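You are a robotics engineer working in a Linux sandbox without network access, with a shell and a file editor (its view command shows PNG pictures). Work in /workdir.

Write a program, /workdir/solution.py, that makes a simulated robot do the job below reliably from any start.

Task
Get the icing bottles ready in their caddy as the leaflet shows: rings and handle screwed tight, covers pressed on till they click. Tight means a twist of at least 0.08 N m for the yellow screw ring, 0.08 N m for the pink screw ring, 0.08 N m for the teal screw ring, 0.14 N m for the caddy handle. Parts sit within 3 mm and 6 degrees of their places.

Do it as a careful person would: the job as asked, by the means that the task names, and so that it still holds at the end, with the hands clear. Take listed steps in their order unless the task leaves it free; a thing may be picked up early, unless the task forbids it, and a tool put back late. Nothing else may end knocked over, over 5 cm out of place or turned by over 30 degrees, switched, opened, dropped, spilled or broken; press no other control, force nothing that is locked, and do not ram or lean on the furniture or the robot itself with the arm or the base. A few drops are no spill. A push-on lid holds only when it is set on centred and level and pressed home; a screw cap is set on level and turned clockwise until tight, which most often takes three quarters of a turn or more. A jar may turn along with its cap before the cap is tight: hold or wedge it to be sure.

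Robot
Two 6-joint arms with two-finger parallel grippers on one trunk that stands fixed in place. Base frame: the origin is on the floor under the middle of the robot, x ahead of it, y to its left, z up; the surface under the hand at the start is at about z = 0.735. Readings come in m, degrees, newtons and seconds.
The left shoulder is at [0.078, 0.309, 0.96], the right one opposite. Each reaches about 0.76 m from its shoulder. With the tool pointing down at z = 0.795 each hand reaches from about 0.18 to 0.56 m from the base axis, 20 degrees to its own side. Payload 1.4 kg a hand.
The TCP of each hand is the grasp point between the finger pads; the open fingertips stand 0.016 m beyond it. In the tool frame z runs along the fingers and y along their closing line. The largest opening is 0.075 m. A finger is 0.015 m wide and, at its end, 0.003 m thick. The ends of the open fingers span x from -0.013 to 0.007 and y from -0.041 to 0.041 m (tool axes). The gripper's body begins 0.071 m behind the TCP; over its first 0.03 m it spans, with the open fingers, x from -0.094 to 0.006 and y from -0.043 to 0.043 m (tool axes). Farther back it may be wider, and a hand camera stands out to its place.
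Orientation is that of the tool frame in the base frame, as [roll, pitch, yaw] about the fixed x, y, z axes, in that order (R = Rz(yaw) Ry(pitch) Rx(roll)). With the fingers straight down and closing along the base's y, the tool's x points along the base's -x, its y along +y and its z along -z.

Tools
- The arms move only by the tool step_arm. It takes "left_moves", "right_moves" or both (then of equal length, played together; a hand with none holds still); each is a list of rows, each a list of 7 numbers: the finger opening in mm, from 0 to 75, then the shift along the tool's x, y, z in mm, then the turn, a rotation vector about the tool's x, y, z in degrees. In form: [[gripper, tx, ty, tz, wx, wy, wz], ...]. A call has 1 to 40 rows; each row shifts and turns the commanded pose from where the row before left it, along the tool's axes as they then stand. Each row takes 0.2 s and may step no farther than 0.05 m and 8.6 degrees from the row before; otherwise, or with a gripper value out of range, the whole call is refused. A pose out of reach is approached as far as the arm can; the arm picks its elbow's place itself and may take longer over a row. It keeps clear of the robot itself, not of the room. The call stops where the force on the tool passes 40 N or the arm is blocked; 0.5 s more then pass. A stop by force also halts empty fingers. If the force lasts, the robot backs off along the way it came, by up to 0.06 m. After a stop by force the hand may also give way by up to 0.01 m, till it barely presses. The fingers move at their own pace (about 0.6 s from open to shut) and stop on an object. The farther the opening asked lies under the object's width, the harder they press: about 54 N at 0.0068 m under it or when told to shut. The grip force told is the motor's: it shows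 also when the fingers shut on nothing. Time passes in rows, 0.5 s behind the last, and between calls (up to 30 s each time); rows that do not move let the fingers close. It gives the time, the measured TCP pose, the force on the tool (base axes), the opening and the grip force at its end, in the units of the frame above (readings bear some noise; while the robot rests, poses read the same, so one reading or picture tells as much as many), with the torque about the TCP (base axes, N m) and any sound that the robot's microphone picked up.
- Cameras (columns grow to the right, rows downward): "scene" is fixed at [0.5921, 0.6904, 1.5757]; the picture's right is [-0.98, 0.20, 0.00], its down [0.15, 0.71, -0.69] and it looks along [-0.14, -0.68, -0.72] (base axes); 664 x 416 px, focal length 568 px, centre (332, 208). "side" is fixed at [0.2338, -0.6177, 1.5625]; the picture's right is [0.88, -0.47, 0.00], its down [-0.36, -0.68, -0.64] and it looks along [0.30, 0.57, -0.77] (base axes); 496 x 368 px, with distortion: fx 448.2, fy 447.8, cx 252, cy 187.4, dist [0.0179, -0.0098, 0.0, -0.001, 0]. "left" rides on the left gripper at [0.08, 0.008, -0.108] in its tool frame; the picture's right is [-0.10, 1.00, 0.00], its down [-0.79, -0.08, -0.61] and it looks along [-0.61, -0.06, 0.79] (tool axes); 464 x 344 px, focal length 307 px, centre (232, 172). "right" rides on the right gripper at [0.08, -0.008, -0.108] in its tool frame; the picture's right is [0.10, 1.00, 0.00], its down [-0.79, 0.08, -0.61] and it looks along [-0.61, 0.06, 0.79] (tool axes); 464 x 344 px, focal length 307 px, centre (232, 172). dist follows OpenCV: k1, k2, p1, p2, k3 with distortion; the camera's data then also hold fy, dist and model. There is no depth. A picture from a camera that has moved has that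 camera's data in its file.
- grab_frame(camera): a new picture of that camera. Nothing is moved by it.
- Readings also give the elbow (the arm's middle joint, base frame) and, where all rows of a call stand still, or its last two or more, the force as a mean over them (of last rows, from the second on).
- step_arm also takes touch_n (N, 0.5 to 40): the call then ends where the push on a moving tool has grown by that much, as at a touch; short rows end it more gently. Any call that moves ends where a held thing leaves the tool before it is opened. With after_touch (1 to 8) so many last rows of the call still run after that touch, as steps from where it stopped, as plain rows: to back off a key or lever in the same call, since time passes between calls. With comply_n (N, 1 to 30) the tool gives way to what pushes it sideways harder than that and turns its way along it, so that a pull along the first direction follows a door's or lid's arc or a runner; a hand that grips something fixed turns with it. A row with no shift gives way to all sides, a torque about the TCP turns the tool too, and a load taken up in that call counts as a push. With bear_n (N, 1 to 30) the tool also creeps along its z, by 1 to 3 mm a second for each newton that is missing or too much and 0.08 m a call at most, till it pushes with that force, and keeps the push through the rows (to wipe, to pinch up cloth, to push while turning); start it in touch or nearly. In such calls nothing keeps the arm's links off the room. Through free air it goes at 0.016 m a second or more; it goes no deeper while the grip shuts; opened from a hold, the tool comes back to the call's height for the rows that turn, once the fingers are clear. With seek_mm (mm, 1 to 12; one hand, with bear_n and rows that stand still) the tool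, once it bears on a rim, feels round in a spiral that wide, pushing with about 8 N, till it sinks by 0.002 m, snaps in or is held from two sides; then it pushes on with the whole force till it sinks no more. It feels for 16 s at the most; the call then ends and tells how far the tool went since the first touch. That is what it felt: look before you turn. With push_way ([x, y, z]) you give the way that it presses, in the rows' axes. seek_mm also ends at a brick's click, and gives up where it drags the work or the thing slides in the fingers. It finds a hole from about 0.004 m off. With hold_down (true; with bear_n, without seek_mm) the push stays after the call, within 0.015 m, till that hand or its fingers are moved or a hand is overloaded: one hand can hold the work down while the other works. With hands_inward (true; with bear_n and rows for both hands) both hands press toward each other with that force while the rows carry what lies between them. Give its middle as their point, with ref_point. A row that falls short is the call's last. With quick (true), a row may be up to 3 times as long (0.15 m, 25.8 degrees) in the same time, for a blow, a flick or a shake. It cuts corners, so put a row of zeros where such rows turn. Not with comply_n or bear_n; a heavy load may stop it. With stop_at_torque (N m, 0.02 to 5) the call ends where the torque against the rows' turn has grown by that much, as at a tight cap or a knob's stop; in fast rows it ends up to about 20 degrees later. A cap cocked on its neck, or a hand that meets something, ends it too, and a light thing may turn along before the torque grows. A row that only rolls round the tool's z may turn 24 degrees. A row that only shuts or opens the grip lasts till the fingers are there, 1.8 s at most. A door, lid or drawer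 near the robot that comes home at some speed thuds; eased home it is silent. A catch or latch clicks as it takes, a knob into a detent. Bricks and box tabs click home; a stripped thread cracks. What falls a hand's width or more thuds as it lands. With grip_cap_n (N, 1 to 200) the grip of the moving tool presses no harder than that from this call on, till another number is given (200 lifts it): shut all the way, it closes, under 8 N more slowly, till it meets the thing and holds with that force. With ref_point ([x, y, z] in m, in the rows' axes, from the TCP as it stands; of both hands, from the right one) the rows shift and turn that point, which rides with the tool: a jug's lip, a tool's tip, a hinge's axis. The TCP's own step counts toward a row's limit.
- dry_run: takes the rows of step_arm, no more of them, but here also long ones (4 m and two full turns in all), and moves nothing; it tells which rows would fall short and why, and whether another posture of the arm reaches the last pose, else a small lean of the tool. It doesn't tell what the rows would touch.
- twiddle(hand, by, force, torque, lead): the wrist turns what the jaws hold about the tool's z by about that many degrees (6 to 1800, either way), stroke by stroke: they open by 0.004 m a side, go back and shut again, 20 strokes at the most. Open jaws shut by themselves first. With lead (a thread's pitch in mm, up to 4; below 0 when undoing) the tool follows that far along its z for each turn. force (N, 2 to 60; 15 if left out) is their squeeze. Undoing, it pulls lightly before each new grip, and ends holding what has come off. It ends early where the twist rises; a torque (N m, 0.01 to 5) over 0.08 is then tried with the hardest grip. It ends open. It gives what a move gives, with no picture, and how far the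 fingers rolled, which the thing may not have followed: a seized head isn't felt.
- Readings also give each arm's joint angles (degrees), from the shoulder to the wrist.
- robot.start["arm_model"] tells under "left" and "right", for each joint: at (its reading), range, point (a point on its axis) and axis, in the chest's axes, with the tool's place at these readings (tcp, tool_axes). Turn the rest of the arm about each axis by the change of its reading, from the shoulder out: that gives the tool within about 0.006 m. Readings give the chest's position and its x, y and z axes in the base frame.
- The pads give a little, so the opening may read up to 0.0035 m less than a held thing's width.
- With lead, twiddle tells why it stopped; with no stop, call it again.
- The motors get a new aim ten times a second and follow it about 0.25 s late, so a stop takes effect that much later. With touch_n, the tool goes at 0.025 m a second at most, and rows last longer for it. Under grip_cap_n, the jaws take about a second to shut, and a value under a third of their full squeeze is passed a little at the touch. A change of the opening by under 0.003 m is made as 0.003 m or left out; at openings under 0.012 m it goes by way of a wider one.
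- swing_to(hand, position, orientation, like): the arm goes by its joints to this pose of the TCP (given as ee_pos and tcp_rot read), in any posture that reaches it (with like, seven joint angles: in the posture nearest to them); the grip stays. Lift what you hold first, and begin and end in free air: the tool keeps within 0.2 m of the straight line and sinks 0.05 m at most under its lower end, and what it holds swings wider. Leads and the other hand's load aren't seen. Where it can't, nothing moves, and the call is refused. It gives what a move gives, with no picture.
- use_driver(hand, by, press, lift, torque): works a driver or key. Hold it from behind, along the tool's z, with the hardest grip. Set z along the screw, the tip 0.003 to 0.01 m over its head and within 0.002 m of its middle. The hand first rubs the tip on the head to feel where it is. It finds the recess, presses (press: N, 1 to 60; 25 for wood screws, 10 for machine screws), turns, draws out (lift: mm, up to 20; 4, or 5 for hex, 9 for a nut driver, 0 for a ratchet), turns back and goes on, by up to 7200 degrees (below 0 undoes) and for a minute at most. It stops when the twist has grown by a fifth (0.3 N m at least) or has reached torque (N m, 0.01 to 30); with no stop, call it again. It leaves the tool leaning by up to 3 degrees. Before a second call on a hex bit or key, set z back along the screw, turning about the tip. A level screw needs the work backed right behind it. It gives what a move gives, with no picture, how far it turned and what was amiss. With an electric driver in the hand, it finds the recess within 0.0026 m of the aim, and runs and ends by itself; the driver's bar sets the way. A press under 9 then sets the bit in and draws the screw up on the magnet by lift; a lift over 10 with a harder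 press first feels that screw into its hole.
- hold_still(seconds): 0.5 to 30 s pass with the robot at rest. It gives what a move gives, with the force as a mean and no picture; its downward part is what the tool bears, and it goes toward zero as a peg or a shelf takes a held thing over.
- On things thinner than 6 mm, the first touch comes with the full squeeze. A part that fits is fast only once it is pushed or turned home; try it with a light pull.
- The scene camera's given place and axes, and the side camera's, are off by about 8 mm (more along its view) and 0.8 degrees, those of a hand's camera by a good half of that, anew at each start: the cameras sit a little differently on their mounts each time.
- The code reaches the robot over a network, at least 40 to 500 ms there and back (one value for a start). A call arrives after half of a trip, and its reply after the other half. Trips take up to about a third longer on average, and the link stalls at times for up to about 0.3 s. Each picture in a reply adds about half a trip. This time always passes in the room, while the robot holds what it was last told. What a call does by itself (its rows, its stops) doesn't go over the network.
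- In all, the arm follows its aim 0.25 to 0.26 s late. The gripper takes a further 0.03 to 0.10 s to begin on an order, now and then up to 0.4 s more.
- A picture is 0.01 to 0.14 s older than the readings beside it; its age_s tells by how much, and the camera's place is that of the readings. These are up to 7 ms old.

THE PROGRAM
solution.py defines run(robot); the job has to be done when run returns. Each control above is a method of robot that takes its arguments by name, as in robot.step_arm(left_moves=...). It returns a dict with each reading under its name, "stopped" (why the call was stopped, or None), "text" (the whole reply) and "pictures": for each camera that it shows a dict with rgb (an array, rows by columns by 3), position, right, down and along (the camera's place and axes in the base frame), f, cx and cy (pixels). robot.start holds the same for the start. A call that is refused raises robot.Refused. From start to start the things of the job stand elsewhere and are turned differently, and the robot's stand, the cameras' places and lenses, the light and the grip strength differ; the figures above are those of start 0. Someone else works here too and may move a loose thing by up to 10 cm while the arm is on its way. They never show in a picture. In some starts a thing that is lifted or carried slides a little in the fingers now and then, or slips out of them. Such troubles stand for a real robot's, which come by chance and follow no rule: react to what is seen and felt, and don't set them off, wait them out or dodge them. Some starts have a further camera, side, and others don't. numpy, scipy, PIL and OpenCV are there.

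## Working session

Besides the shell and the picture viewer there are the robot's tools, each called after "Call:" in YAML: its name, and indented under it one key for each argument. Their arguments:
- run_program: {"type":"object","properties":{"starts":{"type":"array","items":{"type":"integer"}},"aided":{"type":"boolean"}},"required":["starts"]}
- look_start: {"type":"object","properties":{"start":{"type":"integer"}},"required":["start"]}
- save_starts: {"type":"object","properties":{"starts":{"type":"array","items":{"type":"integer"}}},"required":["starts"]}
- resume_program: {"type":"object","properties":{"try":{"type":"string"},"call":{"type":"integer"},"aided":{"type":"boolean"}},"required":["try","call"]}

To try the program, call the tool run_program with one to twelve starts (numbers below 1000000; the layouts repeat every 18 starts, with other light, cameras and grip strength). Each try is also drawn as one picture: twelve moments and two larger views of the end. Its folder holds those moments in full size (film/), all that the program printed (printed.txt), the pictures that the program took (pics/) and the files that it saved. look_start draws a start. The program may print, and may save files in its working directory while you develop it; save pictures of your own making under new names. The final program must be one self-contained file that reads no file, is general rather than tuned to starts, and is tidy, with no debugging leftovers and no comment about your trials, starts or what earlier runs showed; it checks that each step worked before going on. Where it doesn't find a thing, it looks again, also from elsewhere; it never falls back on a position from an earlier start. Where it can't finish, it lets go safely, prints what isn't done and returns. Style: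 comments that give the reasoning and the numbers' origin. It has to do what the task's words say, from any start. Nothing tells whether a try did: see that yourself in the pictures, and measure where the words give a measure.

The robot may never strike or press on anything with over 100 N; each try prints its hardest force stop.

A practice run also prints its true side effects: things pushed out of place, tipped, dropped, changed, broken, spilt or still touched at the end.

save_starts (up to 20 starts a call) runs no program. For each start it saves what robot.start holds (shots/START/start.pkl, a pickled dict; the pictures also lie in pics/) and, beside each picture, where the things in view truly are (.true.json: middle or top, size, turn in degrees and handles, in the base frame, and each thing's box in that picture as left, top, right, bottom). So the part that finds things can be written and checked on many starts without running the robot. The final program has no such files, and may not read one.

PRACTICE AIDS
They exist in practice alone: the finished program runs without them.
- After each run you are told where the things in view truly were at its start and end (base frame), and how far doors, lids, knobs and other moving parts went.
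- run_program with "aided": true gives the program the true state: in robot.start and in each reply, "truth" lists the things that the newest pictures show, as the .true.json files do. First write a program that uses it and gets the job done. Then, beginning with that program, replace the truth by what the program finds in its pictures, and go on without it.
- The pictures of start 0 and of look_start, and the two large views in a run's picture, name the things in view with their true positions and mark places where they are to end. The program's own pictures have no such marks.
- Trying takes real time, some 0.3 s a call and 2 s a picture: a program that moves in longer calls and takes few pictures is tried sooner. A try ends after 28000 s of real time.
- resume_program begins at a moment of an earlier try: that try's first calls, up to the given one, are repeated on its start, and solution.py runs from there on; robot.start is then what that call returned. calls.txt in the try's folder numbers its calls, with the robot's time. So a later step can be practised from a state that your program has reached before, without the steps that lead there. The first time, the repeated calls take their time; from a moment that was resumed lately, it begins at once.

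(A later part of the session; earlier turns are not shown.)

Call:
run_program:
  starts: [540,541,542,545,548,549,550,551,552,554,555,557]
  aided: true

```text
start 540: the program ran to its end; ended at 889 s after 447 calls; force stops 0; side effects: none; picture: runs/025_start540/film.png
truly, at the start (base frame, m): bottle caddy middle [0.49, 0.035, 0.756], turned -90.0 degrees; yellow icing bottle middle [0.538, 0.288, 0.786], turned -37.0 degrees; piping nozzle middle [0.662, -0.21, 0.752], turned 56.0 degrees; pink icing bottle middle [0.642, 0.082, 0.786], turned 37.0 degrees; piping nozzle middle [0.633, 0.207, 0.752], turned 69.0 degrees; teal icing bottle middle [0.454, 0.198, 0.786], turned 18.0 degrees; piping nozzle middle [0.712, -0.298, 0.752], turned 48.0 degrees; nozzle brush middle [0.391, 0.295, 0.796], turned -90.0 degrees; yellow screw ring middle [0.597, -0.165, 0.743], turned -16.0 degrees; nozzle cover middle [0.351, -0.11, 0.746], turned 19.0 degrees; pink screw ring middle [0.394, -0.316, 0.743], turned -30.0 degrees; nozzle cover middle [0.421, -0.244, 0.746], turned 32.0 degrees; teal screw ring middle [0.433, -0.163, 0.743], turned -159.0 degrees; nozzle cover middle [0.485, -0.287, 0.746], turned 154.0 degrees; caddy handle middle [0.307, 0.151, 0.746], turned -128.0 degrees; white guide ring middle [0.385, -0.42, 0.743], turned -90.0 degrees
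truly, at the end (base frame, m): bottle caddy middle [0.49, 0.035, 0.756], turned -90.0 degrees; yellow icing bottle middle [0.464, 0.08, 0.794], turned 179.0 degrees; piping nozzle middle [0.662, -0.21, 0.752], turned 56.0 degrees; pink icing bottle middle [0.543, 0.035, 0.794], turned 90.0 degrees; piping nozzle middle [0.633, 0.207, 0.752], turned 69.0 degrees; teal icing bottle middle [0.465, -0.01, 0.794], turned -90.0 degrees; piping nozzle middle [0.712, -0.298, 0.752], turned 48.0 degrees; nozzle brush middle [0.391, 0.295, 0.796], turned -90.0 degrees; yellow screw ring middle [0.597, -0.165, 0.743], turned -16.0 degrees; nozzle cover middle [0.351, -0.11, 0.746], turned 19.0 degrees; pink screw ring middle [0.394, -0.316, 0.743], turned -30.0 degrees; nozzle cover middle [0.421, -0.244, 0.746], turned 32.0 degrees; teal screw ring middle [0.433, -0.163, 0.743], turned -159.0 degrees; nozzle cover middle [0.485, -0.287, 0.746], turned 154.0 degrees; caddy handle middle [0.307, 0.151, 0.746], turned -128.0 degrees; white guide ring middle [0.385, -0.42, 0.743], turned -90.0 degrees
Done: every part is in its place, screwed tight or clicked on.

start 541: the program ran to its end; ended at 796 s after 383 calls; force stops 0; side effects: none; picture: runs/025_start541/film.png
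truly, at the start (base frame, m): bottle caddy middle [0.44, 0.035, 0.756], turned -90.0 degrees; yellow icing bottle middle [0.593, 0.101, 0.786], turned -18.0 degrees; piping nozzle middle [0.471, -0.196, 0.752], turned -153.0 degrees; pink icing bottle middle [0.424, -0.13, 0.786], turned -127.0 degrees; piping nozzle middle [0.239, -0.212, 0.752], turned -127.0 degrees; teal icing bottle middle [0.574, -0.069, 0.786], turned -88.0 degrees; piping nozzle middle [0.304, -0.107, 0.752], turned -91.0 degrees; nozzle brush middle [0.341, 0.295, 0.796], turned -90.0 degrees; yellow screw ring middle [0.296, 0.056, 0.743], turned 115.0 degrees; nozzle cover middle [0.471, -0.245, 0.746], turned -129.0 degrees; pink screw ring middle [0.35, -0.202, 0.743], turned -102.0 degrees; nozzle cover middle [0.263, -0.062, 0.746], turned 38.0 degrees; teal screw ring middle [0.395, -0.275, 0.743], turned -119.0 degrees; nozzle cover middle [0.54, -0.231, 0.746], turned 147.0 degrees; caddy handle middle [0.412, 0.2, 0.747], turned -8.0 degrees; white guide ring middle [0.335, -0.42, 0.743], turned -90.0 degrees
truly, at the end (base frame, m): bottle caddy middle [0.44, 0.035, 0.756], turned -90.0 degrees; yellow icing bottle middle [0.415, 0.079, 0.794], turned 0.0 degrees; piping nozzle middle [0.471, -0.196, 0.752], turned -153.0 degrees; pink icing bottle middle [0.492, 0.035, 0.794], turned -90.0 degrees; piping nozzle middle [0.239, -0.212, 0.752], turned -127.0 degrees; teal icing bottle middle [0.414, -0.01, 0.794], turned 0.0 degrees; piping nozzle middle [0.304, -0.107, 0.752], turned -91.0 degrees; nozzle brush middle [0.341, 0.295, 0.796], turned -90.0 degrees; yellow screw ring middle [0.296, 0.056, 0.743], turned 115.0 degrees; nozzle cover middle [0.471, -0.245, 0.746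], turned -129.0 degrees; pink screw ring middle [0.344, -0.214, 0.743], turned -95.0 degrees; nozzle cover middle [0.263, -0.062, 0.746], turned 38.0 degrees; teal screw ring middle [0.395, -0.275, 0.743], turned -119.0 degrees; nozzle cover middle [0.54, -0.231, 0.746], turned 147.0 degrees; caddy handle middle [0.412, 0.2, 0.747], turned -8.0 degrees; white guide ring middle [0.335, -0.42, 0.743], turned -90.0 degrees
Done: every part is in its place, screwed tight or clicked on.

start 542: the program ran to its end; ended at 977 s after 399 calls; force stops 0; side effects: none; picture: runs/025_start542/film.png
truly, at the start (base frame, m): bottle caddy middle [0.54, 0.035, 0.756], turned -90.0 degrees; yellow icing bottle middle [0.469, 0.181, 0.786], turned -53.0 degrees; piping nozzle middle [0.339, 0.022, 0.752], turned 3.0 degrees; pink icing bottle middle [0.357, 0.186, 0.786], turned -158.0 degrees; piping nozzle middle [0.381, -0.01, 0.752], turned -84.0 degrees; teal icing bottle middle [0.62, 0.192, 0.786], turned 104.0 degrees; piping nozzle middle [0.388, 0.05, 0.752], turned 57.0 degrees; nozzle brush middle [0.441, 0.295, 0.796], turned -90.0 degrees; yellow screw ring middle [0.608, -0.296, 0.743], turned 62.0 degrees; nozzle cover middle [0.343, -0.121, 0.746], turned 36.0 degrees; pink screw ring middle [0.379, -0.242, 0.743], turned 173.0 degrees; nozzle cover middle [0.491, -0.232, 0.746], turned -112.0 degrees; teal screw ring middle [0.732, -0.206, 0.743], turned 177.0 degrees; nozzle cover middle [0.725, 0.049, 0.746], turned -112.0 degrees; caddy handle middle [0.625, 0.324, 0.746], turned 41.0 degrees; white guide ring middle [0.435, -0.42, 0.743], turned -90.0 degrees
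truly, at the end (base frame, m): bottle caddy middle [0.54, 0.035, 0.756], turned -90.0 degrees; yellow icing bottle middle [0.514, 0.08, 0.794], turned 0.0 degrees; piping nozzle middle [0.339, 0.022, 0.752], turned 3.0 degrees; pink icing bottle middle [0.592, 0.035, 0.794], turned 0.0 degrees; piping nozzle middle [0.381, -0.01, 0.752], turned -84.0 degrees; teal icing bottle middle [0.515, -0.01, 0.794], turned 91.0 degrees; piping nozzle middle [0.388, 0.05, 0.752], turned 57.0 degrees; nozzle brush middle [0.441, 0.295, 0.796], turned -90.0 degrees; yellow screw ring middle [0.608, -0.296, 0.743], turned 62.0 degrees; nozzle cover middle [0.343, -0.121, 0.746], turned 36.0 degrees; pink screw ring middle [0.379, -0.242, 0.743], turned 173.0 degrees; nozzle cover middle [0.491, -0.232, 0.746], turned -112.0 degrees; teal screw ring middle [0.732, -0.206, 0.743], turned 177.0 degrees; nozzle cover middle [0.725, 0.049, 0.746], turned -112.0 degrees; caddy handle middle [0.625, 0.324, 0.746], turned 41.0 degrees; white guide ring middle [0.435, -0.42, 0.743], turned -90.0 degrees
Done: every part is in its place, screwed tight or clicked on.

start 545: the program ran to its end; ended at 786 s after 362 calls; force stops 0; side effects: none; picture: runs/025_start545/film.png
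truly, at the start (base frame, m): bottle caddy middle [0.522, 0.12, 0.756], turned -84.0 degrees; yellow icing bottle middle [0.654, 0.314, 0.786], turned -9.0 degrees; piping nozzle middle [0.636, -0.086, 0.752], turned 26.0 degrees; pink icing bottle middle [0.336, 0.26, 0.786], turned 33.0 degrees; piping nozzle middle [0.311, 0.13, 0.752], turned 30.0 degrees; teal icing bottle middle [0.514, 0.27, 0.786], turned -67.0 degrees; piping nozzle middle [0.564, -0.203, 0.752], turned -117.0 degrees; nozzle brush middle [0.391, 0.345, 0.796], turned -90.0 degrees; yellow screw ring middle [0.662, -0.144, 0.743], turned -33.0 degrees; nozzle cover middle [0.339, -0.036, 0.746], turned -154.0 degrees; pink screw ring middle [0.317, -0.166, 0.743], turned 16.0 degrees; nozzle cover middle [0.475, -0.219, 0.746], turned -30.0 degrees; teal screw ring middle [0.514, -0.146, 0.743], turned -83.0 degrees; nozzle cover middle [0.491, -0.064, 0.746], turned 122.0 degrees; caddy handle middle [0.661, 0.128, 0.747], turned -92.0 degrees; white guide ring middle [0.385, -0.37, 0.743], turned -90.0 degrees
truly, at the end (base frame, m): bottle caddy middle [0.522, 0.12, 0.756], turned -84.0 degrees; yellow icing bottle middle [0.492, 0.162, 0.794], turned -84.0 degrees; piping nozzle middle [0.636, -0.086, 0.752], turned 26.0 degrees; pink icing bottle middle [0.574, 0.125, 0.794], turned 6.0 degrees; piping nozzle middle [0.311, 0.13, 0.752], turned 30.0 degrees; teal icing bottle middle [0.501, 0.073, 0.794], turned -174.0 degrees; piping nozzle middle [0.564, -0.203, 0.752], turned -117.0 degrees; nozzle brush middle [0.391, 0.345, 0.796], turned -90.0 degrees; yellow screw ring middle [0.662, -0.144, 0.743], turned -33.0 degrees; nozzle cover middle [0.339, -0.036, 0.746], turned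 -154.0 degrees; pink screw ring middle [0.317, -0.166, 0.743], turned 16.0 degrees; nozzle cover middle [0.475, -0.219, 0.746], turned -30.0 degrees; teal screw ring middle [0.514, -0.146, 0.743], turned -83.0 degrees; nozzle cover middle [0.491, -0.064, 0.746], turned 122.0 degrees; caddy handle middle [0.661, 0.128, 0.747], turned -92.0 degrees; white guide ring middle [0.385, -0.37, 0.743], turned -90.0 degrees
Done: every part is in its place, screwed tight or clicked on.

start 548: the program ran to its end; ended at 979 s after 461 calls; force stops 0; side effects: none; picture: runs/025_start548/film.png
truly, at the start (base frame, m): bottle caddy middle [0.52, 0.086, 0.756], turned -91.0 degrees; yellow icing bottle middle [0.536, 0.276, 0.786], turned -72.0 degrees; piping nozzle middle [0.412, 0.253, 0.752], turned -171.0 degrees; pink icing bottle middle [0.326, 0.216, 0.786], turned 110.0 degrees; piping nozzle middle [0.387, -0.124, 0.752], turned 176.0 degrees; teal icing bottle middle [0.661, 0.338, 0.786], turned 47.0 degrees; piping nozzle middle [0.318, -0.296, 0.752], turned 8.0 degrees; nozzle brush middle [0.391, 0.345, 0.796], turned -90.0 degrees; yellow screw ring middle [0.604, -0.122, 0.743], turned -177.0 degrees; nozzle cover middle [0.406, -0.194, 0.746], turned -141.0 degrees; pink screw ring middle [0.655, 0.167, 0.743], turned -148.0 degrees; nozzle cover middle [0.426, -0.073, 0.746], turned 173.0 degrees; teal screw ring middle [0.371, -0.069, 0.743], turned -70.0 degrees; nozzle cover middle [0.573, -0.184, 0.746], turned -65.0 degrees; caddy handle middle [0.342, 0.104, 0.747], turned 32.0 degrees; white guide ring middle [0.385, -0.37, 0.743], turned -90.0 degrees
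truly, at the end (base frame, m): bottle caddy middle [0.52, 0.086, 0.756], turned -91.0 degrees; yellow icing bottle middle [0.495, 0.131, 0.794], turned 89.0 degrees; piping nozzle middle [0.412, 0.253, 0.752], turned -171.0 degrees; pink icing bottle middle [0.573, 0.085, 0.794], turned 180.0 degrees; piping nozzle middle [0.387, -0.124, 0.752], turned 176.0 degrees; teal icing bottle middle [0.494, 0.041, 0.794], turned 89.0 degrees; piping nozzle middle [0.318, -0.296, 0.752], turned 8.0 degrees; nozzle brush middle [0.391, 0.345, 0.796], turned -90.0 degrees; yellow screw ring middle [0.604, -0.122, 0.743], turned -177.0 degrees; nozzle cover middle [0.406, -0.194, 0.746], turned -141.0 degrees; pink screw ring middle [0.655, 0.167, 0.743], turned -148.0 degrees; nozzle cover middle [0.426, -0.073, 0.746], turned 173.0 degrees; teal screw ring middle [0.371, -0.069, 0.743], turned -70.0 degrees; nozzle cover middle [0.573, -0.184, 0.746], turned -65.0 degrees; caddy handle middle [0.342, 0.104, 0.747], turned 32.0 degrees; white guide ring middle [0.385, -0.37, 0.743], turned -90.0 degrees
Done: every part is in its place, screwed tight or clicked on.

start 549: the program ran to its end; ended at 799 s after 382 calls; force stops 0; side effects: none; picture: runs/025_start549/film.png
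truly, at the start (base frame, m): bottle caddy middle [0.49, 0.085, 0.756], turned -90.0 degrees; yellow icing bottle middle [0.57, 0.348, 0.786], turned -50.0 degrees; piping nozzle middle [0.302, 0.098, 0.752], turned 153.0 degrees; pink icing bottle middle [0.467, 0.25, 0.786], turned -145.0 degrees; piping nozzle middle [0.684, -0.067, 0.752], turned 57.0 degrees; teal icing bottle middle [0.679, 0.029, 0.786], turned 4.0 degrees; piping nozzle middle [0.45, -0.197, 0.752], turned -49.0 degrees; nozzle brush middle [0.391, 0.345, 0.796], turned -90.0 degrees; yellow screw ring middle [0.592, -0.253, 0.743], turned 144.0 degrees; nozzle cover middle [0.559, -0.082, 0.746], turned 173.0 degrees; pink screw ring middle [0.352, 0.154, 0.743], turned 22.0 degrees; nozzle cover middle [0.483, -0.057, 0.746], turned -138.0 degrees; teal screw ring middle [0.354, 0.033, 0.743], turned 78.0 degrees; nozzle cover middle [0.335, -0.138, 0.746], turned -15.0 degrees; caddy handle middle [0.675, 0.262, 0.747], turned 82.0 degrees; white guide ring middle [0.385, -0.37, 0.743], turned -90.0 degrees
truly, at the end (base frame, m): bottle caddy middle [0.49, 0.085, 0.756], turned -90.0 degrees; yellow icing bottle middle [0.464, 0.129, 0.794], turned 0.0 degrees; piping nozzle middle [0.302, 0.098, 0.752], turned 153.0 degrees; pink icing bottle middle [0.542, 0.086, 0.794], turned 0.0 degrees; piping nozzle middle [0.684, -0.067, 0.752], turned 57.0 degrees; teal icing bottle middle [0.465, 0.04, 0.794], turned 0.0 degrees; piping nozzle middle [0.45, -0.197, 0.752], turned -49.0 degrees; nozzle brush middle [0.391, 0.345, 0.796], turned -90.0 degrees; yellow screw ring middle [0.592, -0.253, 0.743], turned 144.0 degrees; nozzle cover middle [0.559, -0.082, 0.746], turned 173.0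 degrees; pink screw ring middle [0.352, 0.154, 0.743], turned 22.0 degrees; nozzle cover middle [0.483, -0.057, 0.746], turned -138.0 degrees; teal screw ring middle [0.354, 0.033, 0.743], turned 78.0 degrees; nozzle cover middle [0.335, -0.138, 0.746], turned -15.0 degrees; caddy handle middle [0.675, 0.262, 0.747], turned 82.0 degrees; white guide ring middle [0.385, -0.37, 0.743], turned -90.0 degrees
Done: every part is in its place, screwed tight or clicked on.

start 550: the program ran to its end; ended at 841 s after 408 calls; force stops 0; side effects: none; picture: runs/025_start550/film.png
truly, at the start (base frame, m): bottle caddy middle [0.51, 0.048, 0.756], turned -88.0 degrees; yellow icing bottle middle [0.622, 0.25, 0.786], turned -45.0 degrees; piping nozzle middle [0.554, 0.203, 0.752], turned 67.0 degrees; pink icing bottle middle [0.414, 0.226, 0.786], turned -96.0 degrees; piping nozzle middle [0.436, -0.232, 0.752], turned 71.0 degrees; teal icing bottle middle [0.298, 0.228, 0.786], turned 175.0 degrees; piping nozzle middle [0.495, -0.197, 0.752], turned 117.0 degrees; nozzle brush middle [0.391, 0.295, 0.796], turned -90.0 degrees; yellow screw ring middle [0.588, -0.171, 0.743], turned 158.0 degrees; nozzle cover middle [0.439, -0.154, 0.746], turned -60.0 degrees; pink screw ring middle [0.646, -0.023, 0.743], turned 114.0 degrees; nozzle cover middle [0.535, -0.086, 0.746], turned 4.0 degrees; teal screw ring middle [0.319, 0.144, 0.743], turned 45.0 degrees; nozzle cover middle [0.558, -0.325, 0.746], turned 18.0 degrees; caddy handle middle [0.329, 0.023, 0.747], turned 80.0 degrees; white guide ring middle [0.385, -0.42, 0.743], turned -90.0 degrees
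truly, at the end (base frame, m): bottle caddy middle [0.511, 0.048, 0.756], turned -88.0 degrees; yellow icing bottle middle [0.484, 0.091, 0.794], turned -88.0 degrees; piping nozzle middle [0.554, 0.203, 0.752], turned 67.0 degrees; pink icing bottle middle [0.562, 0.049, 0.794], turned -88.0 degrees; piping nozzle middle [0.436, -0.232, 0.752], turned 71.0 degrees; teal icing bottle middle [0.487, 0.002, 0.794], turned 92.0 degrees; piping nozzle middle [0.495, -0.197, 0.752], turned 117.0 degrees; nozzle brush middle [0.391, 0.295, 0.796], turned -90.0 degrees; yellow screw ring middle [0.588, -0.171, 0.743], turned 158.0 degrees; nozzle cover middle [0.439, -0.154, 0.746], turned -60.0 degrees; pink screw ring middle [0.646, -0.023, 0.743], turned 114.0 degrees; nozzle cover middle [0.535, -0.086, 0.746], turned 4.0 degrees; teal screw ring middle [0.319, 0.144, 0.743], turned 45.0 degrees; nozzle cover middle [0.558, -0.325, 0.746], turned 18.0 degrees; caddy handle middle [0.329, 0.023, 0.747], turned 80.0 degrees; white guide ring middle [0.385, -0.42, 0.743], turned -90.0 degrees
Done: every part is in its place, screwed tight or clicked on.

start 551: the program ran to its end; ended at 800 s after 400 calls; force stops 0; side effects: none; picture: runs/025_start551/film.png
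truly, at the start (base frame, m): bottle caddy middle [0.483, 0.034, 0.756], turned -92.0 degrees; yellow icing bottle middle [0.631, 0.198, 0.786], turned -123.0 degrees; piping nozzle middle [0.475, -0.341, 0.752], turned 69.0 degrees; pink icing bottle middle [0.324, 0.15, 0.786], turned 23.0 degrees; piping nozzle middle [0.526, -0.104, 0.752], turned -19.0 degrees; teal icing bottle middle [0.309, 0.236, 0.786], turned -5.0 degrees; piping nozzle middle [0.593, -0.184, 0.752], turned -126.0 degrees; nozzle brush middle [0.391, 0.295, 0.796], turned -90.0 degrees; yellow screw ring middle [0.629, 0.088, 0.743], turned -144.0 degrees; nozzle cover middle [0.541, -0.183, 0.746], turned 154.0 degrees; pink screw ring middle [0.445, -0.222, 0.743], turned -106.0 degrees; nozzle cover middle [0.347, -0.112, 0.746], turned -36.0 degrees; teal screw ring middle [0.629, -0.097, 0.743], turned -1.0 degrees; nozzle cover middle [0.356, -0.229, 0.746], turned 26.0 degrees; caddy handle middle [0.504, 0.278, 0.747], turned -105.0 degrees; white guide ring middle [0.385, -0.42, 0.743], turned -90.0 degrees
truly, at the end (base frame, m): bottle caddy middle [0.483, 0.034, 0.756], turned -92.0 degrees; yellow icing bottle middle [0.458, 0.079, 0.794], turned 178.0 degrees; piping nozzle middle [0.475, -0.341, 0.752], turned 69.0 degrees; pink icing bottle middle [0.535, 0.031, 0.794], turned 88.0 degrees; piping nozzle middle [0.526, -0.104, 0.752], turned -19.0 degrees; teal icing bottle middle [0.456, -0.011, 0.794], turned -92.0 degrees; piping nozzle middle [0.593, -0.184, 0.752], turned -126.0 degrees; nozzle brush middle [0.391, 0.295, 0.796], turned -90.0 degrees; yellow screw ring middle [0.629, 0.088, 0.743], turned -144.0 degrees; nozzle cover middle [0.541, -0.183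, 0.746], turned 154.0 degrees; pink screw ring middle [0.445, -0.222, 0.743], turned -106.0 degrees; nozzle cover middle [0.347, -0.112, 0.746], turned -36.0 degrees; teal screw ring middle [0.629, -0.097, 0.743], turned -1.0 degrees; nozzle cover middle [0.356, -0.229, 0.746], turned 26.0 degrees; caddy handle middle [0.504, 0.278, 0.747], turned -105.0 degrees; white guide ring middle [0.385, -0.42, 0.743], turned -90.0 degrees
Done: every part is in its place, screwed tight or clicked on.

start 552: the program ran to its end; ended at 725 s after 347 calls; force stops 0; side effects: none; picture: runs/025_start552/film.png
truly, at the start (base frame, m): bottle caddy middle [0.332, 0.055, 0.756], turned 63.0 degrees; yellow icing bottle middle [0.5, 0.26, 0.786], turned 151.0 degrees; piping nozzle middle [0.428, -0.252, 0.752], turned 38.0 degrees; pink icing bottle middle [0.522, 0.071, 0.786], turned 168.0 degrees; piping nozzle middle [0.531, -0.158, 0.752], turned 162.0 degrees; teal icing bottle middle [0.627, 0.027, 0.786], turned 156.0 degrees; piping nozzle middle [0.317, -0.284, 0.752], turned -115.0 degrees; nozzle brush middle [0.341, 0.245, 0.796], turned -90.0 degrees; yellow screw ring middle [0.308, -0.379, 0.743], turned -177.0 degrees; nozzle cover middle [0.42, -0.339, 0.746], turned 176.0 degrees; pink screw ring middle [0.275, -0.176, 0.743], turned -139.0 degrees; nozzle cover middle [0.481, -0.3, 0.746], turned 39.0 degrees; teal screw ring middle [0.585, -0.127, 0.743], turned -24.0 degrees; nozzle cover middle [0.54, -0.04, 0.746], turned -110.0 degrees; caddy handle middle [0.381, 0.293, 0.747], turned 155.0 degrees; white guide ring middle [0.335, -0.47, 0.743], turned -90.0 degrees
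truly, at the end (base frame, m): bottle caddy middle [0.332, 0.055, 0.756], turned 63.0 degrees; yellow icing bottle middle [0.334, 0.003, 0.794], turned 64.0 degrees; piping nozzle middle [0.428, -0.252, 0.752], turned 38.0 degrees; pink icing bottle middle [0.286, 0.079, 0.794], turned 63.0 degrees; piping nozzle middle [0.531, -0.158, 0.752], turned 162.0 degrees; teal icing bottle middle [0.376, 0.084, 0.794], turned 153.0 degrees; piping nozzle middle [0.317, -0.284, 0.752], turned -115.0 degrees; nozzle brush middle [0.341, 0.245, 0.796], turned -90.0 degrees; yellow screw ring middle [0.308, -0.379, 0.743], turned -177.0 degrees; nozzle cover middle [0.42, -0.339, 0.746], turned 176.0 degrees; pink screw ring middle [0.275, -0.176, 0.743], turned -139.0 degrees; nozzle cover middle [0.481, -0.3, 0.746], turned 39.0 degrees; teal screw ring middle [0.585, -0.127, 0.743], turned -24.0 degrees; nozzle cover middle [0.54, -0.04, 0.746], turned -110.0 degrees; caddy handle middle [0.381, 0.293, 0.747], turned 155.0 degrees; white guide ring middle [0.335, -0.47, 0.743], turned -90.0 degrees
Done: every part is in its place, screwed tight or clicked on.

start 554: the program ran to its end; ended at 857 s after 401 calls; force stops 0; side effects: none; picture: runs/025_start554/film.png
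truly, at the start (base frame, m): bottle caddy middle [0.489, 0.088, 0.756], turned -94.0 degrees; yellow icing bottle middle [0.395, 0.232, 0.786], turned -71.0 degrees; piping nozzle middle [0.44, 0.341, 0.752], turned 3.0 degrees; pink icing bottle middle [0.611, 0.275, 0.786], turned -30.0 degrees; piping nozzle middle [0.698, 0.168, 0.752], turned 93.0 degrees; teal icing bottle middle [0.423, 0.462, 0.786], turned -63.0 degrees; piping nozzle middle [0.515, 0.342, 0.752], turned -100.0 degrees; nozzle brush middle [0.391, 0.395, 0.796], turned -90.0 degrees; yellow screw ring middle [0.587, -0.054, 0.743], turned 96.0 degrees; nozzle cover middle [0.309, 0.132, 0.746], turned -161.0 degrees; pink screw ring middle [0.472, -0.163, 0.743], turned 149.0 degrees; nozzle cover middle [0.671, -0.144, 0.746], turned -164.0 degrees; teal screw ring middle [0.415, -0.238, 0.743], turned -4.0 degrees; nozzle cover middle [0.413, -0.046, 0.746], turned 145.0 degrees; caddy handle middle [0.309, 0.261, 0.747], turned 72.0 degrees; white guide ring middle [0.385, -0.32, 0.743], turned -90.0 degrees
truly, at the end (base frame, m): bottle caddy middle [0.489, 0.088, 0.756], turned -94.0 degrees; yellow icing bottle middle [0.466, 0.134, 0.794], turned 86.0 degrees; piping nozzle middle [0.44, 0.341, 0.752], turned 3.0 degrees; pink icing bottle middle [0.54, 0.085, 0.794], turned 86.0 degrees; piping nozzle middle [0.698, 0.168, 0.752], turned 93.0 degrees; teal icing bottle middle [0.46, 0.045, 0.794], turned 86.0 degrees; piping nozzle middle [0.515, 0.342, 0.752], turned -100.0 degrees; nozzle brush middle [0.391, 0.395, 0.796], turned -90.0 degrees; yellow screw ring middle [0.587, -0.054, 0.743], turned 96.0 degrees; nozzle cover middle [0.309, 0.132, 0.746], turned -161.0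 degrees; pink screw ring middle [0.472, -0.163, 0.743], turned 149.0 degrees; nozzle cover middle [0.671, -0.144, 0.746], turned -164.0 degrees; teal screw ring middle [0.415, -0.238, 0.743], turned -4.0 degrees; nozzle cover middle [0.413, -0.046, 0.746], turned 145.0 degrees; caddy handle middle [0.309, 0.261, 0.747], turned 72.0 degrees; white guide ring middle [0.385, -0.32, 0.743], turned -90.0 degrees
Done: every part is in its place, screwed tight or clicked on.

start 555: the program ran to its end; ended at 812 s after 356 calls; force stops 0; side effects: none; picture: runs/025_start555/film.png
truly, at the start (base frame, m): bottle caddy middle [0.49, -0.065, 0.756], turned -90.0 degrees; yellow icing bottle middle [0.51, 0.231, 0.786], turned 29.0 degrees; piping nozzle middle [0.434, -0.282, 0.752], turned 115.0 degrees; pink icing bottle middle [0.67, 0.104, 0.786], turned -40.0 degrees; piping nozzle middle [0.495, -0.411, 0.752], turned 42.0 degrees; teal icing bottle middle [0.587, -0.275, 0.786], turned -176.0 degrees; piping nozzle middle [0.33, -0.184, 0.752], turned -121.0 degrees; nozzle brush middle [0.391, 0.195, 0.796], turned -90.0 degrees; yellow screw ring middle [0.63, -0.015, 0.743], turned 123.0 degrees; nozzle cover middle [0.427, -0.356, 0.746], turned -93.0 degrees; pink screw ring middle [0.587, -0.4, 0.743], turned -103.0 degrees; nozzle cover middle [0.339, -0.288, 0.746], turned -167.0 degrees; teal screw ring middle [0.42, -0.2, 0.743], turned 137.0 degrees; nozzle cover middle [0.642, -0.091, 0.746], turned 160.0 degrees; caddy handle middle [0.298, -0.011, 0.742], turned 112.0 degrees; white guide ring middle [0.385, -0.52, 0.743], turned -90.0 degrees
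truly, at the end (base frame, m): bottle caddy middle [0.49, -0.065, 0.756], turned -90.0 degrees; yellow icing bottle middle [0.464, -0.019, 0.794], turned 0.0 degrees; piping nozzle middle [0.434, -0.282, 0.752], turned 115.0 degrees; pink icing bottle middle [0.543, -0.065, 0.794], turned 0.0 degrees; piping nozzle middle [0.495, -0.411, 0.752], turned 42.0 degrees; teal icing bottle middle [0.465, -0.11, 0.794], turned -180.0 degrees; piping nozzle middle [0.33, -0.184, 0.752], turned -121.0 degrees; nozzle brush middle [0.391, 0.195, 0.796], turned -90.0 degrees; yellow screw ring middle [0.63, -0.015, 0.743], turned 123.0 degrees; nozzle cover middle [0.427, -0.356, 0.746], turned -93.0 degrees; pink screw ring middle [0.587, -0.4, 0.743], turned -103.0 degrees; nozzle cover middle [0.339, -0.288, 0.746], turned -167.0 degrees; teal screw ring middle [0.42, -0.2, 0.743], turned 137.0 degrees; nozzle cover middle [0.642, -0.091, 0.746], turned 160.0 degrees; caddy handle middle [0.298, -0.011, 0.742], turned 112.0 degrees; white guide ring middle [0.385, -0.52, 0.743], turned -90.0 degrees
Done: every part is in its place, screwed tight or clicked on.

start 557: the program ran to its end; ended at 792 s after 413 calls; force stops 0; side effects: none; picture: runs/025_start557/film.png
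truly, at the start (base frame, m): bottle caddy middle [0.507, -0.068, 0.756], turned -93.0 degrees; yellow icing bottle middle [0.695, 0.172, 0.786], turned -143.0 degrees; piping nozzle middle [0.384, -0.285, 0.752], turned -82.0 degrees; pink icing bottle middle [0.486, 0.077, 0.786], turned -83.0 degrees; piping nozzle middle [0.516, -0.31, 0.752], turned 55.0 degrees; teal icing bottle middle [0.29, -0.082, 0.786], turned 35.0 degrees; piping nozzle middle [0.386, -0.412, 0.752], turned 16.0 degrees; nozzle brush middle [0.341, 0.195, 0.796], turned -90.0 degrees; yellow screw ring middle [0.273, 0.009, 0.743], turned -168.0 degrees; nozzle cover middle [0.462, -0.208, 0.746], turned -115.0 degrees; pink screw ring middle [0.491, -0.439, 0.743], turned 73.0 degrees; nozzle cover middle [0.564, -0.223, 0.746], turned 156.0 degrees; teal screw ring middle [0.352, -0.206, 0.743], turned 167.0 degrees; nozzle cover middle [0.317, -0.378, 0.746], turned -169.0 degrees; caddy handle middle [0.524, 0.209, 0.747], turned 6.0 degrees; white guide ring middle [0.335, -0.52, 0.743], turned -90.0 degrees
truly, at the end (base frame, m): bottle caddy middle [0.508, -0.068, 0.756], turned -93.0 degrees; yellow icing bottle middle [0.485, -0.022, 0.794], turned 176.0 degrees; piping nozzle middle [0.384, -0.285, 0.752], turned -82.0 degrees; pink icing bottle middle [0.56, -0.071, 0.794], turned -93.0 degrees; piping nozzle middle [0.516, -0.31, 0.752], turned 55.0 degrees; teal icing bottle middle [0.479, -0.111, 0.794], turned 87.0 degrees; piping nozzle middle [0.386, -0.412, 0.752], turned 16.0 degrees; nozzle brush middle [0.341, 0.195, 0.796], turned -90.0 degrees; yellow screw ring middle [0.273, 0.009, 0.743], turned -168.0 degrees; nozzle cover middle [0.462, -0.208,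 0.746], turned -115.0 degrees; pink screw ring middle [0.491, -0.439, 0.743], turned 73.0 degrees; nozzle cover middle [0.564, -0.223, 0.746], turned 156.0 degrees; teal screw ring middle [0.352, -0.206, 0.743], turned 167.0 degrees; nozzle cover middle [0.317, -0.378, 0.746], turned -169.0 degrees; caddy handle middle [0.524, 0.209, 0.747], turned 6.0 degrees; white guide ring middle [0.335, -0.52, 0.743], turned -90.0 degrees
Done: every part is in its place, screwed tight or clicked on.
```

```bash
cd /workdir; for s in 540 541 542 545 548 549 550 551 552 554 555 557; do echo "=== $s"; awk '/TOPPLE/{print substr($0,1,90)} /TROUBLE|Traceback|NO ENTRY|aside/{print substr($0,1,150)} /\(shaky/{sh=$0; split($0,a," "); on=($4<30||$6<50); if(on) print} /^pick|in hand|put down|^  at|grip width/{if(on) print "      " substr($0,1,110)} /put down/{on=0}' runs/025_start$s/say.txt; done | cut -c1-150 | head -230
```

```text
=== 540
  TOPPLE pink bottle [642.3  81.6 782.1] dir 70 True
  NO ENTRY
  TOPPLE yellow bottle [539.6 287.3 784.6] dir 108 True
  (shaky True, width 24 along 92 slope 0 at [511.5 324.7 756.9])
      pick yellow bottle left lean 42 cost 20.8 rest 0
        at [ 0.6 -0.5  2.3] [-0.9 -1.1  0.8]
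        grip width 22.5 of 23.8 force 53.8
        in hand [ 1.6 -0.1 -0.4 -0.1  0.4 -0.1] width 22.5 0.46
        in hand [ 1.8 -0.1 -0.8  0.1 -1.1 -0.2] width 22.5 0.52
        put down [-0.4 -0.1  0.4] [ 2.1 -1.1  1.6] [-1.1  1.2  0.7]
  TOPPLE teal bottle [456.7 197.8 782.0] dir 62 True
  (shaky False, width 44 along 24 slope 0 at [429.4 222.7 756.5])
      pick teal bottle left lean 6 cost 7.3 rest 1
        at [-0.7  0.1 -0.1] [-1.1  0.3 -1.0]
        grip width 43.7 of 44.0 force 53.8
        in hand [ 1.0 -0.1  0.2  0.1 -0.5 -0.5] width 43.7 0.47
        in hand [ 1.1 -0.1  1.0  0.1 -3.7 -0.3] width 43.7 0.55
        put down [ 0.4 -0.6 -0.0] [1.5 2.4 0.9] [-3.2  0.2 -0.9]
=== 541
  TOPPLE pink bottle [ 424.1 -131.4  783.3] dir -90 True
  (shaky True, width 24 along 90 slope 20 at [ 363.6 -168.4  757.2])
      pick pink bottle left lean 20 cost 23.9 rest 1
        at [-0.6  0.1  1.9] [ 0.1 -1.1  0.6]
        grip width 22.6 of 23.8 force 47.2
        in hand [ 1.5 -0.0 -5.4  0.0 -2.5  0.3] width 22.6 0.28
        in hand [ 1.8 -0.0 -5.6  0.2 -6.9  0.0] width 22.6 0.35
        put down [ 0.2 -0.3  0.0] [0.7 0.3 1.8] [-1.3  0.7  0.4]
  TOPPLE yellow bottle [594.6 100.6 783.5] dir 69 True
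  TOPPLE teal bottle [572.8 -69.1 781.0] dir -76 True
=== 542
  TOPPLE pink bottle [356.3 184.2 783.2] dir -116 True
  (shaky False, width 44 along 8 slope 0 at [410.1 136.7 757.0])
      pick pink bottle left lean 38 cost 9.9 rest 1
        at [0.4 1.1 0.2] [-1.4 -0.2  0.8]
        grip width 43.6 of 44.0 force 52.0
        in hand [ 1.6  0.0 -1.5  0.0 -0.1 -0.2] width 43.6 0.39
        in hand [ 1.2 -0.1 -1.9  0.2 -1.2 -0.2] width 43.6 0.31
        put down [-0.4 -0.5 -0.1] [ 0.5 -1.9  2.1] [-0.6  0.5 -0.9]
  (shaky False, width 44 along 42 slope 0 at [ 446.0 -112.3  757.0])
      pick pink bottle right lean 26 cost 5.1 rest None
        at [ 0.8 -0.4  0.2] [-0.9  0.0  0.2]
        grip width 43.6 of 44.0 force 52.3
        in hand [-0.3 -0.0 -0.8 -0.1  0.6 -0.1] width 43.6 0.36
        in hand [ 0.0 -0.1 -1.9 -0.3  0.4 -0.2] width 43.7 0.45
        in hand [ 0.0 -0.1 -1.4 -0.3  0.7 -0.1] width 43.7 0.39
        in hand [ 0.2 -0.1 -2.0 -0.6  0.1 -0.2] width 43.7 0.43
  TOPPLE yellow bottle [469.9 181.2 783.0] dir -118 True
  (shaky True, width 24 along 90 slope 0 at [419.6 157.8 756.5])
      pick yellow bottle left lean 10 cost 20.5 rest 1
        at [0.3 0.7 0.2] [-0.6  0.3 -0.1]
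        grip width 22.7 of 23.8 force 52.1
        in hand [ 0.8 -0.1 -0.7 -0.0 -1.7 -0.6] width 22.7 0.39
        in hand [ 1.1 -0.1 -1.0  0.0 -1.5 -0.6] width 22.7 0.45
        put down [ 0.2 -0.1  0.2] [-0.1  1.3  1.0] [-1.6  0.9 -0.6]
  TOPPLE teal bottle [621.1 192.0 785.7] dir 123 True
=== 545
  TOPPLE pink bottle [336.7 259.7 784.6] dir -123 True
  TOPPLE teal bottle [515.3 270.3 784.9] dir 82 True
  (shaky False, width 44 along 8 slope 0 at [495.4 309.2 756.8])
      pick teal bottle left lean 2 cost 36.4 rest 1
        at [-0.1  0.2  0.7] [-0.1  0.5  0.3]
        grip width 43.6 of 44.0 force 54.1
        in hand [ 0.1  0.0 -2.3 -0.1  0.3  0.3] width 43.6 0.42
        in hand [-0.0 -0.1 -1.9 -0.1  0.4  0.1] width 43.6 0.27
        put down [-0.1 -0.1 -0.2] [ 0.9 -0.5  0.5] [-0.8 -0.5  1.1]
  TOPPLE yellow bottle [653.8 314.7 783.2] dir 101 True
=== 548
  TOPPLE pink bottle [328.1 214.5 783.4] dir -134 True
  TOPPLE yellow bottle [541.0 276.5 784.6] dir 102 True
  (shaky False, width 44 along 42 slope 0 at [507.4 325.5 757.1])
      pick yellow bottle left lean 42 cost 35.6 rest None
        at [-1.4 -0.4  0.0] [-0.9 -1.2  0.8]
        grip width 43.7 of 44.0 force 52.9
        in hand [-0.2 -0.1 -0.3 -0.0 -0.3 -0.2] width 43.7 0.40
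        in hand [ 0.2 -0.0 -1.2 -0.1 -0.6 -0.1] width 43.7 0.39
        in hand [ 0.3  0.2 -1.0 -0.3 -0.4 -0.2] width 43.7 0.41
        in hand [ 0.2 -0.0 -0.9 -0.0 -0.4 -0.2] width 43.7 0.46
        in hand [ 0.1  0.1 -0.7 -0.0 -0.3 -0.3] width 43.7 0.44
  NO ENTRY
        in hand [-0.0  0.1 -0.8  0.1 -0.3 -0.4] width 43.7 0.41
        in hand [ 0.0  0.2 -0.7 -0.1 -0.4 -0.5] width 43.7 0.44
  NO ENTRY
        in hand [ 0.1  0.2 -1.0  0.0 -0.2 -0.5] width 43.7 0.44
        in hand [ 0.1  0.2 -0.7 -0.1 -0.4 -0.4] width 43.7 0.47
        in hand [-0.1  0.2 -0.7 -0.0 -0.4 -0.5] width 43.7 0.45
  NO ENTRY
        in hand [ 0.1  0.1 -0.9  0.1 -0.3 -0.4] width 43.7 0.44
        in hand [-0.3  0.0 -1.1  0.1 -1.1 -0.3] width 43.7 0.46
        in hand [-0.0  0.0 -0.7  0.1 -0.3 -0.3] width 43.7 0.44
  NO ENTRY
        in hand [ 0.1  0.1 -0.9  0.0 -0.4 -0.4] width 43.7 0.42
        in hand [ 0.1  0.1 -0.8  0.0 -0.4 -0.4] width 43.7 0.42
        in hand [-0.1  0.1 -0.8 -0.1 -0.7 -0.4] width 43.7 0.38
  TOPPLE teal bottle [662.2 337.4 779.5] dir -4 False
TROUBLE the left arm was stopped on its way: stopped in row 12 (left hand): the held thing left the tool; the commanded pose is now the measured one [
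=== 549
  TOPPLE pink bottle [469.2 250.2 783.3] dir -139 True
  (shaky True, width 24 along 91 slope 0 at [420.9 221.6 756.8])
      pick pink bottle left lean 26 cost 21.7 rest 0
        at [ 1.1 -1.0  3.4] [ 0.0  0.5 -0.6]
        at [ 0.2 -0.2  1.7] [ 0.6 -0.3 -1.0]
        grip width 22.7 of 23.8 force 46.7
        in hand [ 3.0 -0.1 -0.3 -0.1 -0.7  0.5] width 22.7 0.32
        in hand [ 2.6 -0.0  0.4 -0.1 -0.4  0.4] width 22.7 0.40
        put down [ 0.1 -0.6 -0.0] [1.9 1.0 1.1] [ 0.5  0.1 -0.7]
  TOPPLE yellow bottle [572.1 348.7 782.5] dir -82 True
  TOPPLE teal bottle [682.9  28.9 788.1] dir -235 False
  NO ENTRY
=== 550
  TOPPLE pink bottle [415.7 227.8 784.3] dir -96 True
  (shaky True, width 24 along 90 slope 30 at [434.3 174.2 757.1])
      pick pink bottle left lean 31 cost 28.7 rest 0
        at [-0.5  0.3 -2.2] [ 0.3  0.4 -0.3]
        grip width 22.6 of 23.8 force 54.9
        in hand [ 0.3 -0.1  2.3  0.2  0.8 -1.3] width 22.6 0.35
        in hand [ 1.1 -0.2  2.6  0.2 -0.3 -1.4] width 22.6 0.43
        put down [-0.4 -0.3  0.1] [ 2.0 -1.2  0.6] [-0.4  0.3 -0.3]
  TOPPLE teal bottle [301.3 227.0 785.8] dir 110 True
  (shaky False, width 44 along 8 slope 0 at [323.3 279.0 756.8])
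      pick teal bottle left lean 22 cost 6.8 rest 1
        at [-0.4 -0.1  0.4] [-0.6  0.3 -0.6]
        grip width 43.7 of 44.0 force 55.4
        in hand [-0.2 -0.1 -1.7  0.2  0.6  0.2] width 43.7 0.37
        in hand [-0.1  0.0 -1.1  0.1 -0.1 -0.3] width 43.7 0.29
        put down [-0.5 -0.4  0.0] [ 1.0 -1.6  1.5] [ 0.4 -1.1  1.0]
  TOPPLE yellow bottle [624.7 250.1 787.2] dir 88 True
  (shaky True, width 24 along 91 slope 0 at [578.7 292.3 757.0])
      pick yellow bottle left lean 58 cost 21.9 rest 0
        at [ 1.4 -0.3  3.4] [-0.4 -0.1  0.5]
        at [ 1.3 -0.3  3.3] [ 1.6 -0.2 -1.1]
        grip width 22.6 of 23.8 force 55.3
        in hand [-3.9  0.0 -0.4 -0.7 -1.2  0.1] width 22.6 0.33
        in hand [-4.7  0.1  1.5 -0.1 -1.6 -0.0] width 22.6 0.29
        put down [ 0.6  0.0 -0.0] [-0.8  1.9 -0.1] [-0.1 -0.2  0.4]
=== 551
  TOPPLE pink bottle [324.0 150.0 783.9] dir -103 True
  (shaky False, width 44 along 24 slope 0 at [361.1 101.1 757.0])
      pick pink bottle left lean 2 cost 5.9 rest 1
        at [ 1.1 -1.2  1.8] [-0.1 -0.2  0.5]
        grip width 43.6 of 44.0 force 46.8
        in hand [-1.4 -0.1 -1.7 -0.2 -0.1 -0.3] width 43.6 0.31
        in hand [-1.4 -0.1 -1.6 -0.1 -0.2 -0.2] width 43.6 0.41
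        put down [0.0 0.1 0.2] [-0.8  0.3 -0.8] [ 0.6 -0.6  0.3]
  TOPPLE yellow bottle [629.3 196.7 783.0] dir 97 True
  (shaky True, width 24 along 91 slope 0 at [587.1 235.1 757.0])
      pick yellow bottle left lean 58 cost 21.8 rest 0
        at [-0.6  0.1  0.3] [-0.4 -0.5  0.6]
        grip width 22.6 of 23.8 force 46.6
        in hand [-1.8 -0.0  1.8 -0.6 -0.2 -0.1] width 22.6 0.42
        in hand [-1.7  0.1  1.8 -0.2 -0.3 -0.1] width 22.6 0.45
        put down [0.3 0.2 0.1] [-1.5  1.9  0.3] [ 0.4 -0.2  0.6]
  TOPPLE teal bottle [312.4 235.4 784.4] dir 109 True
  (shaky True, width 24 along 90 slope 0 at [316.6 286.9 756.8])
      pick teal bottle left lean 10 cost 20.7 rest 1
        at [-0.7  0.7  0.6] [-0.1  0.0  0.7]
        grip width 22.6 of 23.8 force 47.9
        in hand [ 0.0  0.0 -1.1 -0.0 -0.8  0.9] width 22.6 0.46
        in hand [ 0.0  0.0 -1.2  0.1 -1.3  0.7] width 22.6 0.50
        put down [-0.0 -0.1  0.1] [-0.2  0.9 -1.0] [0.3 1.3 0.6]
=== 552
  TOPPLE teal bottle [627.7  29.0 787.5] dir 124 True
  TOPPLE yellow bottle [500.4 261.1 783.9] dir -112 True
  TOPPLE pink bottle [522.5  71.6 786.4] dir -118 True
=== 554
  TOPPLE pink bottle [613.3 274.8 786.0] dir 107 True
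  (shaky False, width 44 along 24 slope 0 at [577.9 295.9 756.9])
      pick pink bottle left lean 22 cost 6.3 rest 1
        at [-2.8 -0.6 -4.2] [ 0.0 -1.0  0.4]
        at [-0.6 -0.6  0.3] [-2.8 -0.6  0.3]
        grip width 43.6 of 44.0 force 50.4
        in hand [ 0.1 -0.1 -0.4 -0.6 -0.3 -0.3] width 43.6 0.26
        in hand [ 0.6 -0.1 -0.7 -0.4  0.2 -0.2] width 43.6 0.38
        put down [-0.0  0.0  0.2] [ 0.5  0.0 -0.7] [-0.4  0.4 -0.5]
  TOPPLE yellow bottle [396.0 233.3 784.0] dir 104 True
  (shaky False, width 44 along 42 slope 0 at [371.5 283.3 756.9])
      pick yellow bottle left lean 42 cost 34.2 rest None
        at [ 0.1 -0.5  1.0] [-0.3 -1.1 -0.6]
        grip width 43.6 of 44.0 force 49.5
        in hand [-1.0  0.1 -1.2 -0.4 -0.3 -0.0] width 43.6 0.34
        in hand [-0.6  0.1 -1.9 -0.3 -0.2 -0.0] width 43.6 0.42
        in hand [-0.7  0.1 -1.7 -0.3 -0.2 -0.1] width 43.6 0.45
        in hand [-0.7  0.1 -1.6 -0.2 -0.2 -0.1] width 43.6 0.46
        in hand [-0.8  0.1 -1.7 -0.3 -0.3 -0.1] width 43.6 0.43
  TOPPLE teal bottle [426.0 463.3 784.6] dir 184 True
=== 555
  TOPPLE pink bottle [669.9 104.1 782.0] dir 140 False
  TOPPLE yellow bottle [512.4 231.6 785.8] dir 103 True
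  TOPPLE teal bottle [ 587.6 -275.8  783.1] dir 100 True
=== 557
  TOPPLE pink bottle [485.8  75.8 783.9] dir -151 True
TOPPLE TROUBLE the yellow bottle is not where it was
TOPPLE TROUBLE the yellow bottle is not where it was
  NO ENTRY
  NO ENTRY
  NO ENTRY
  TOPPLE teal bottle [290.6 -80.4 785.1] dir -21 True
  (shaky True, width 24 along 90 slope 0 at [ 311.9 -132.1  757.0])
      pick teal bottle right lean 2 cost 19.9 rest 1
        at [0.5 0.2 0.0] [ 0.2  0.7 -0.4]
        grip width 22.6 of 23.8 force 46.9
        in hand [-1.2  0.1  1.1 -0.0  0.4  0.5] width 22.6 0.48
        in hand [-1.0  0.1  0.9  0.1  0.2  0.4] width 22.6 0.48
        put down [-0.4  0.5  0.3] [-1.9 -1.8  0.2] [-0.7 -0.2  1.4]
```

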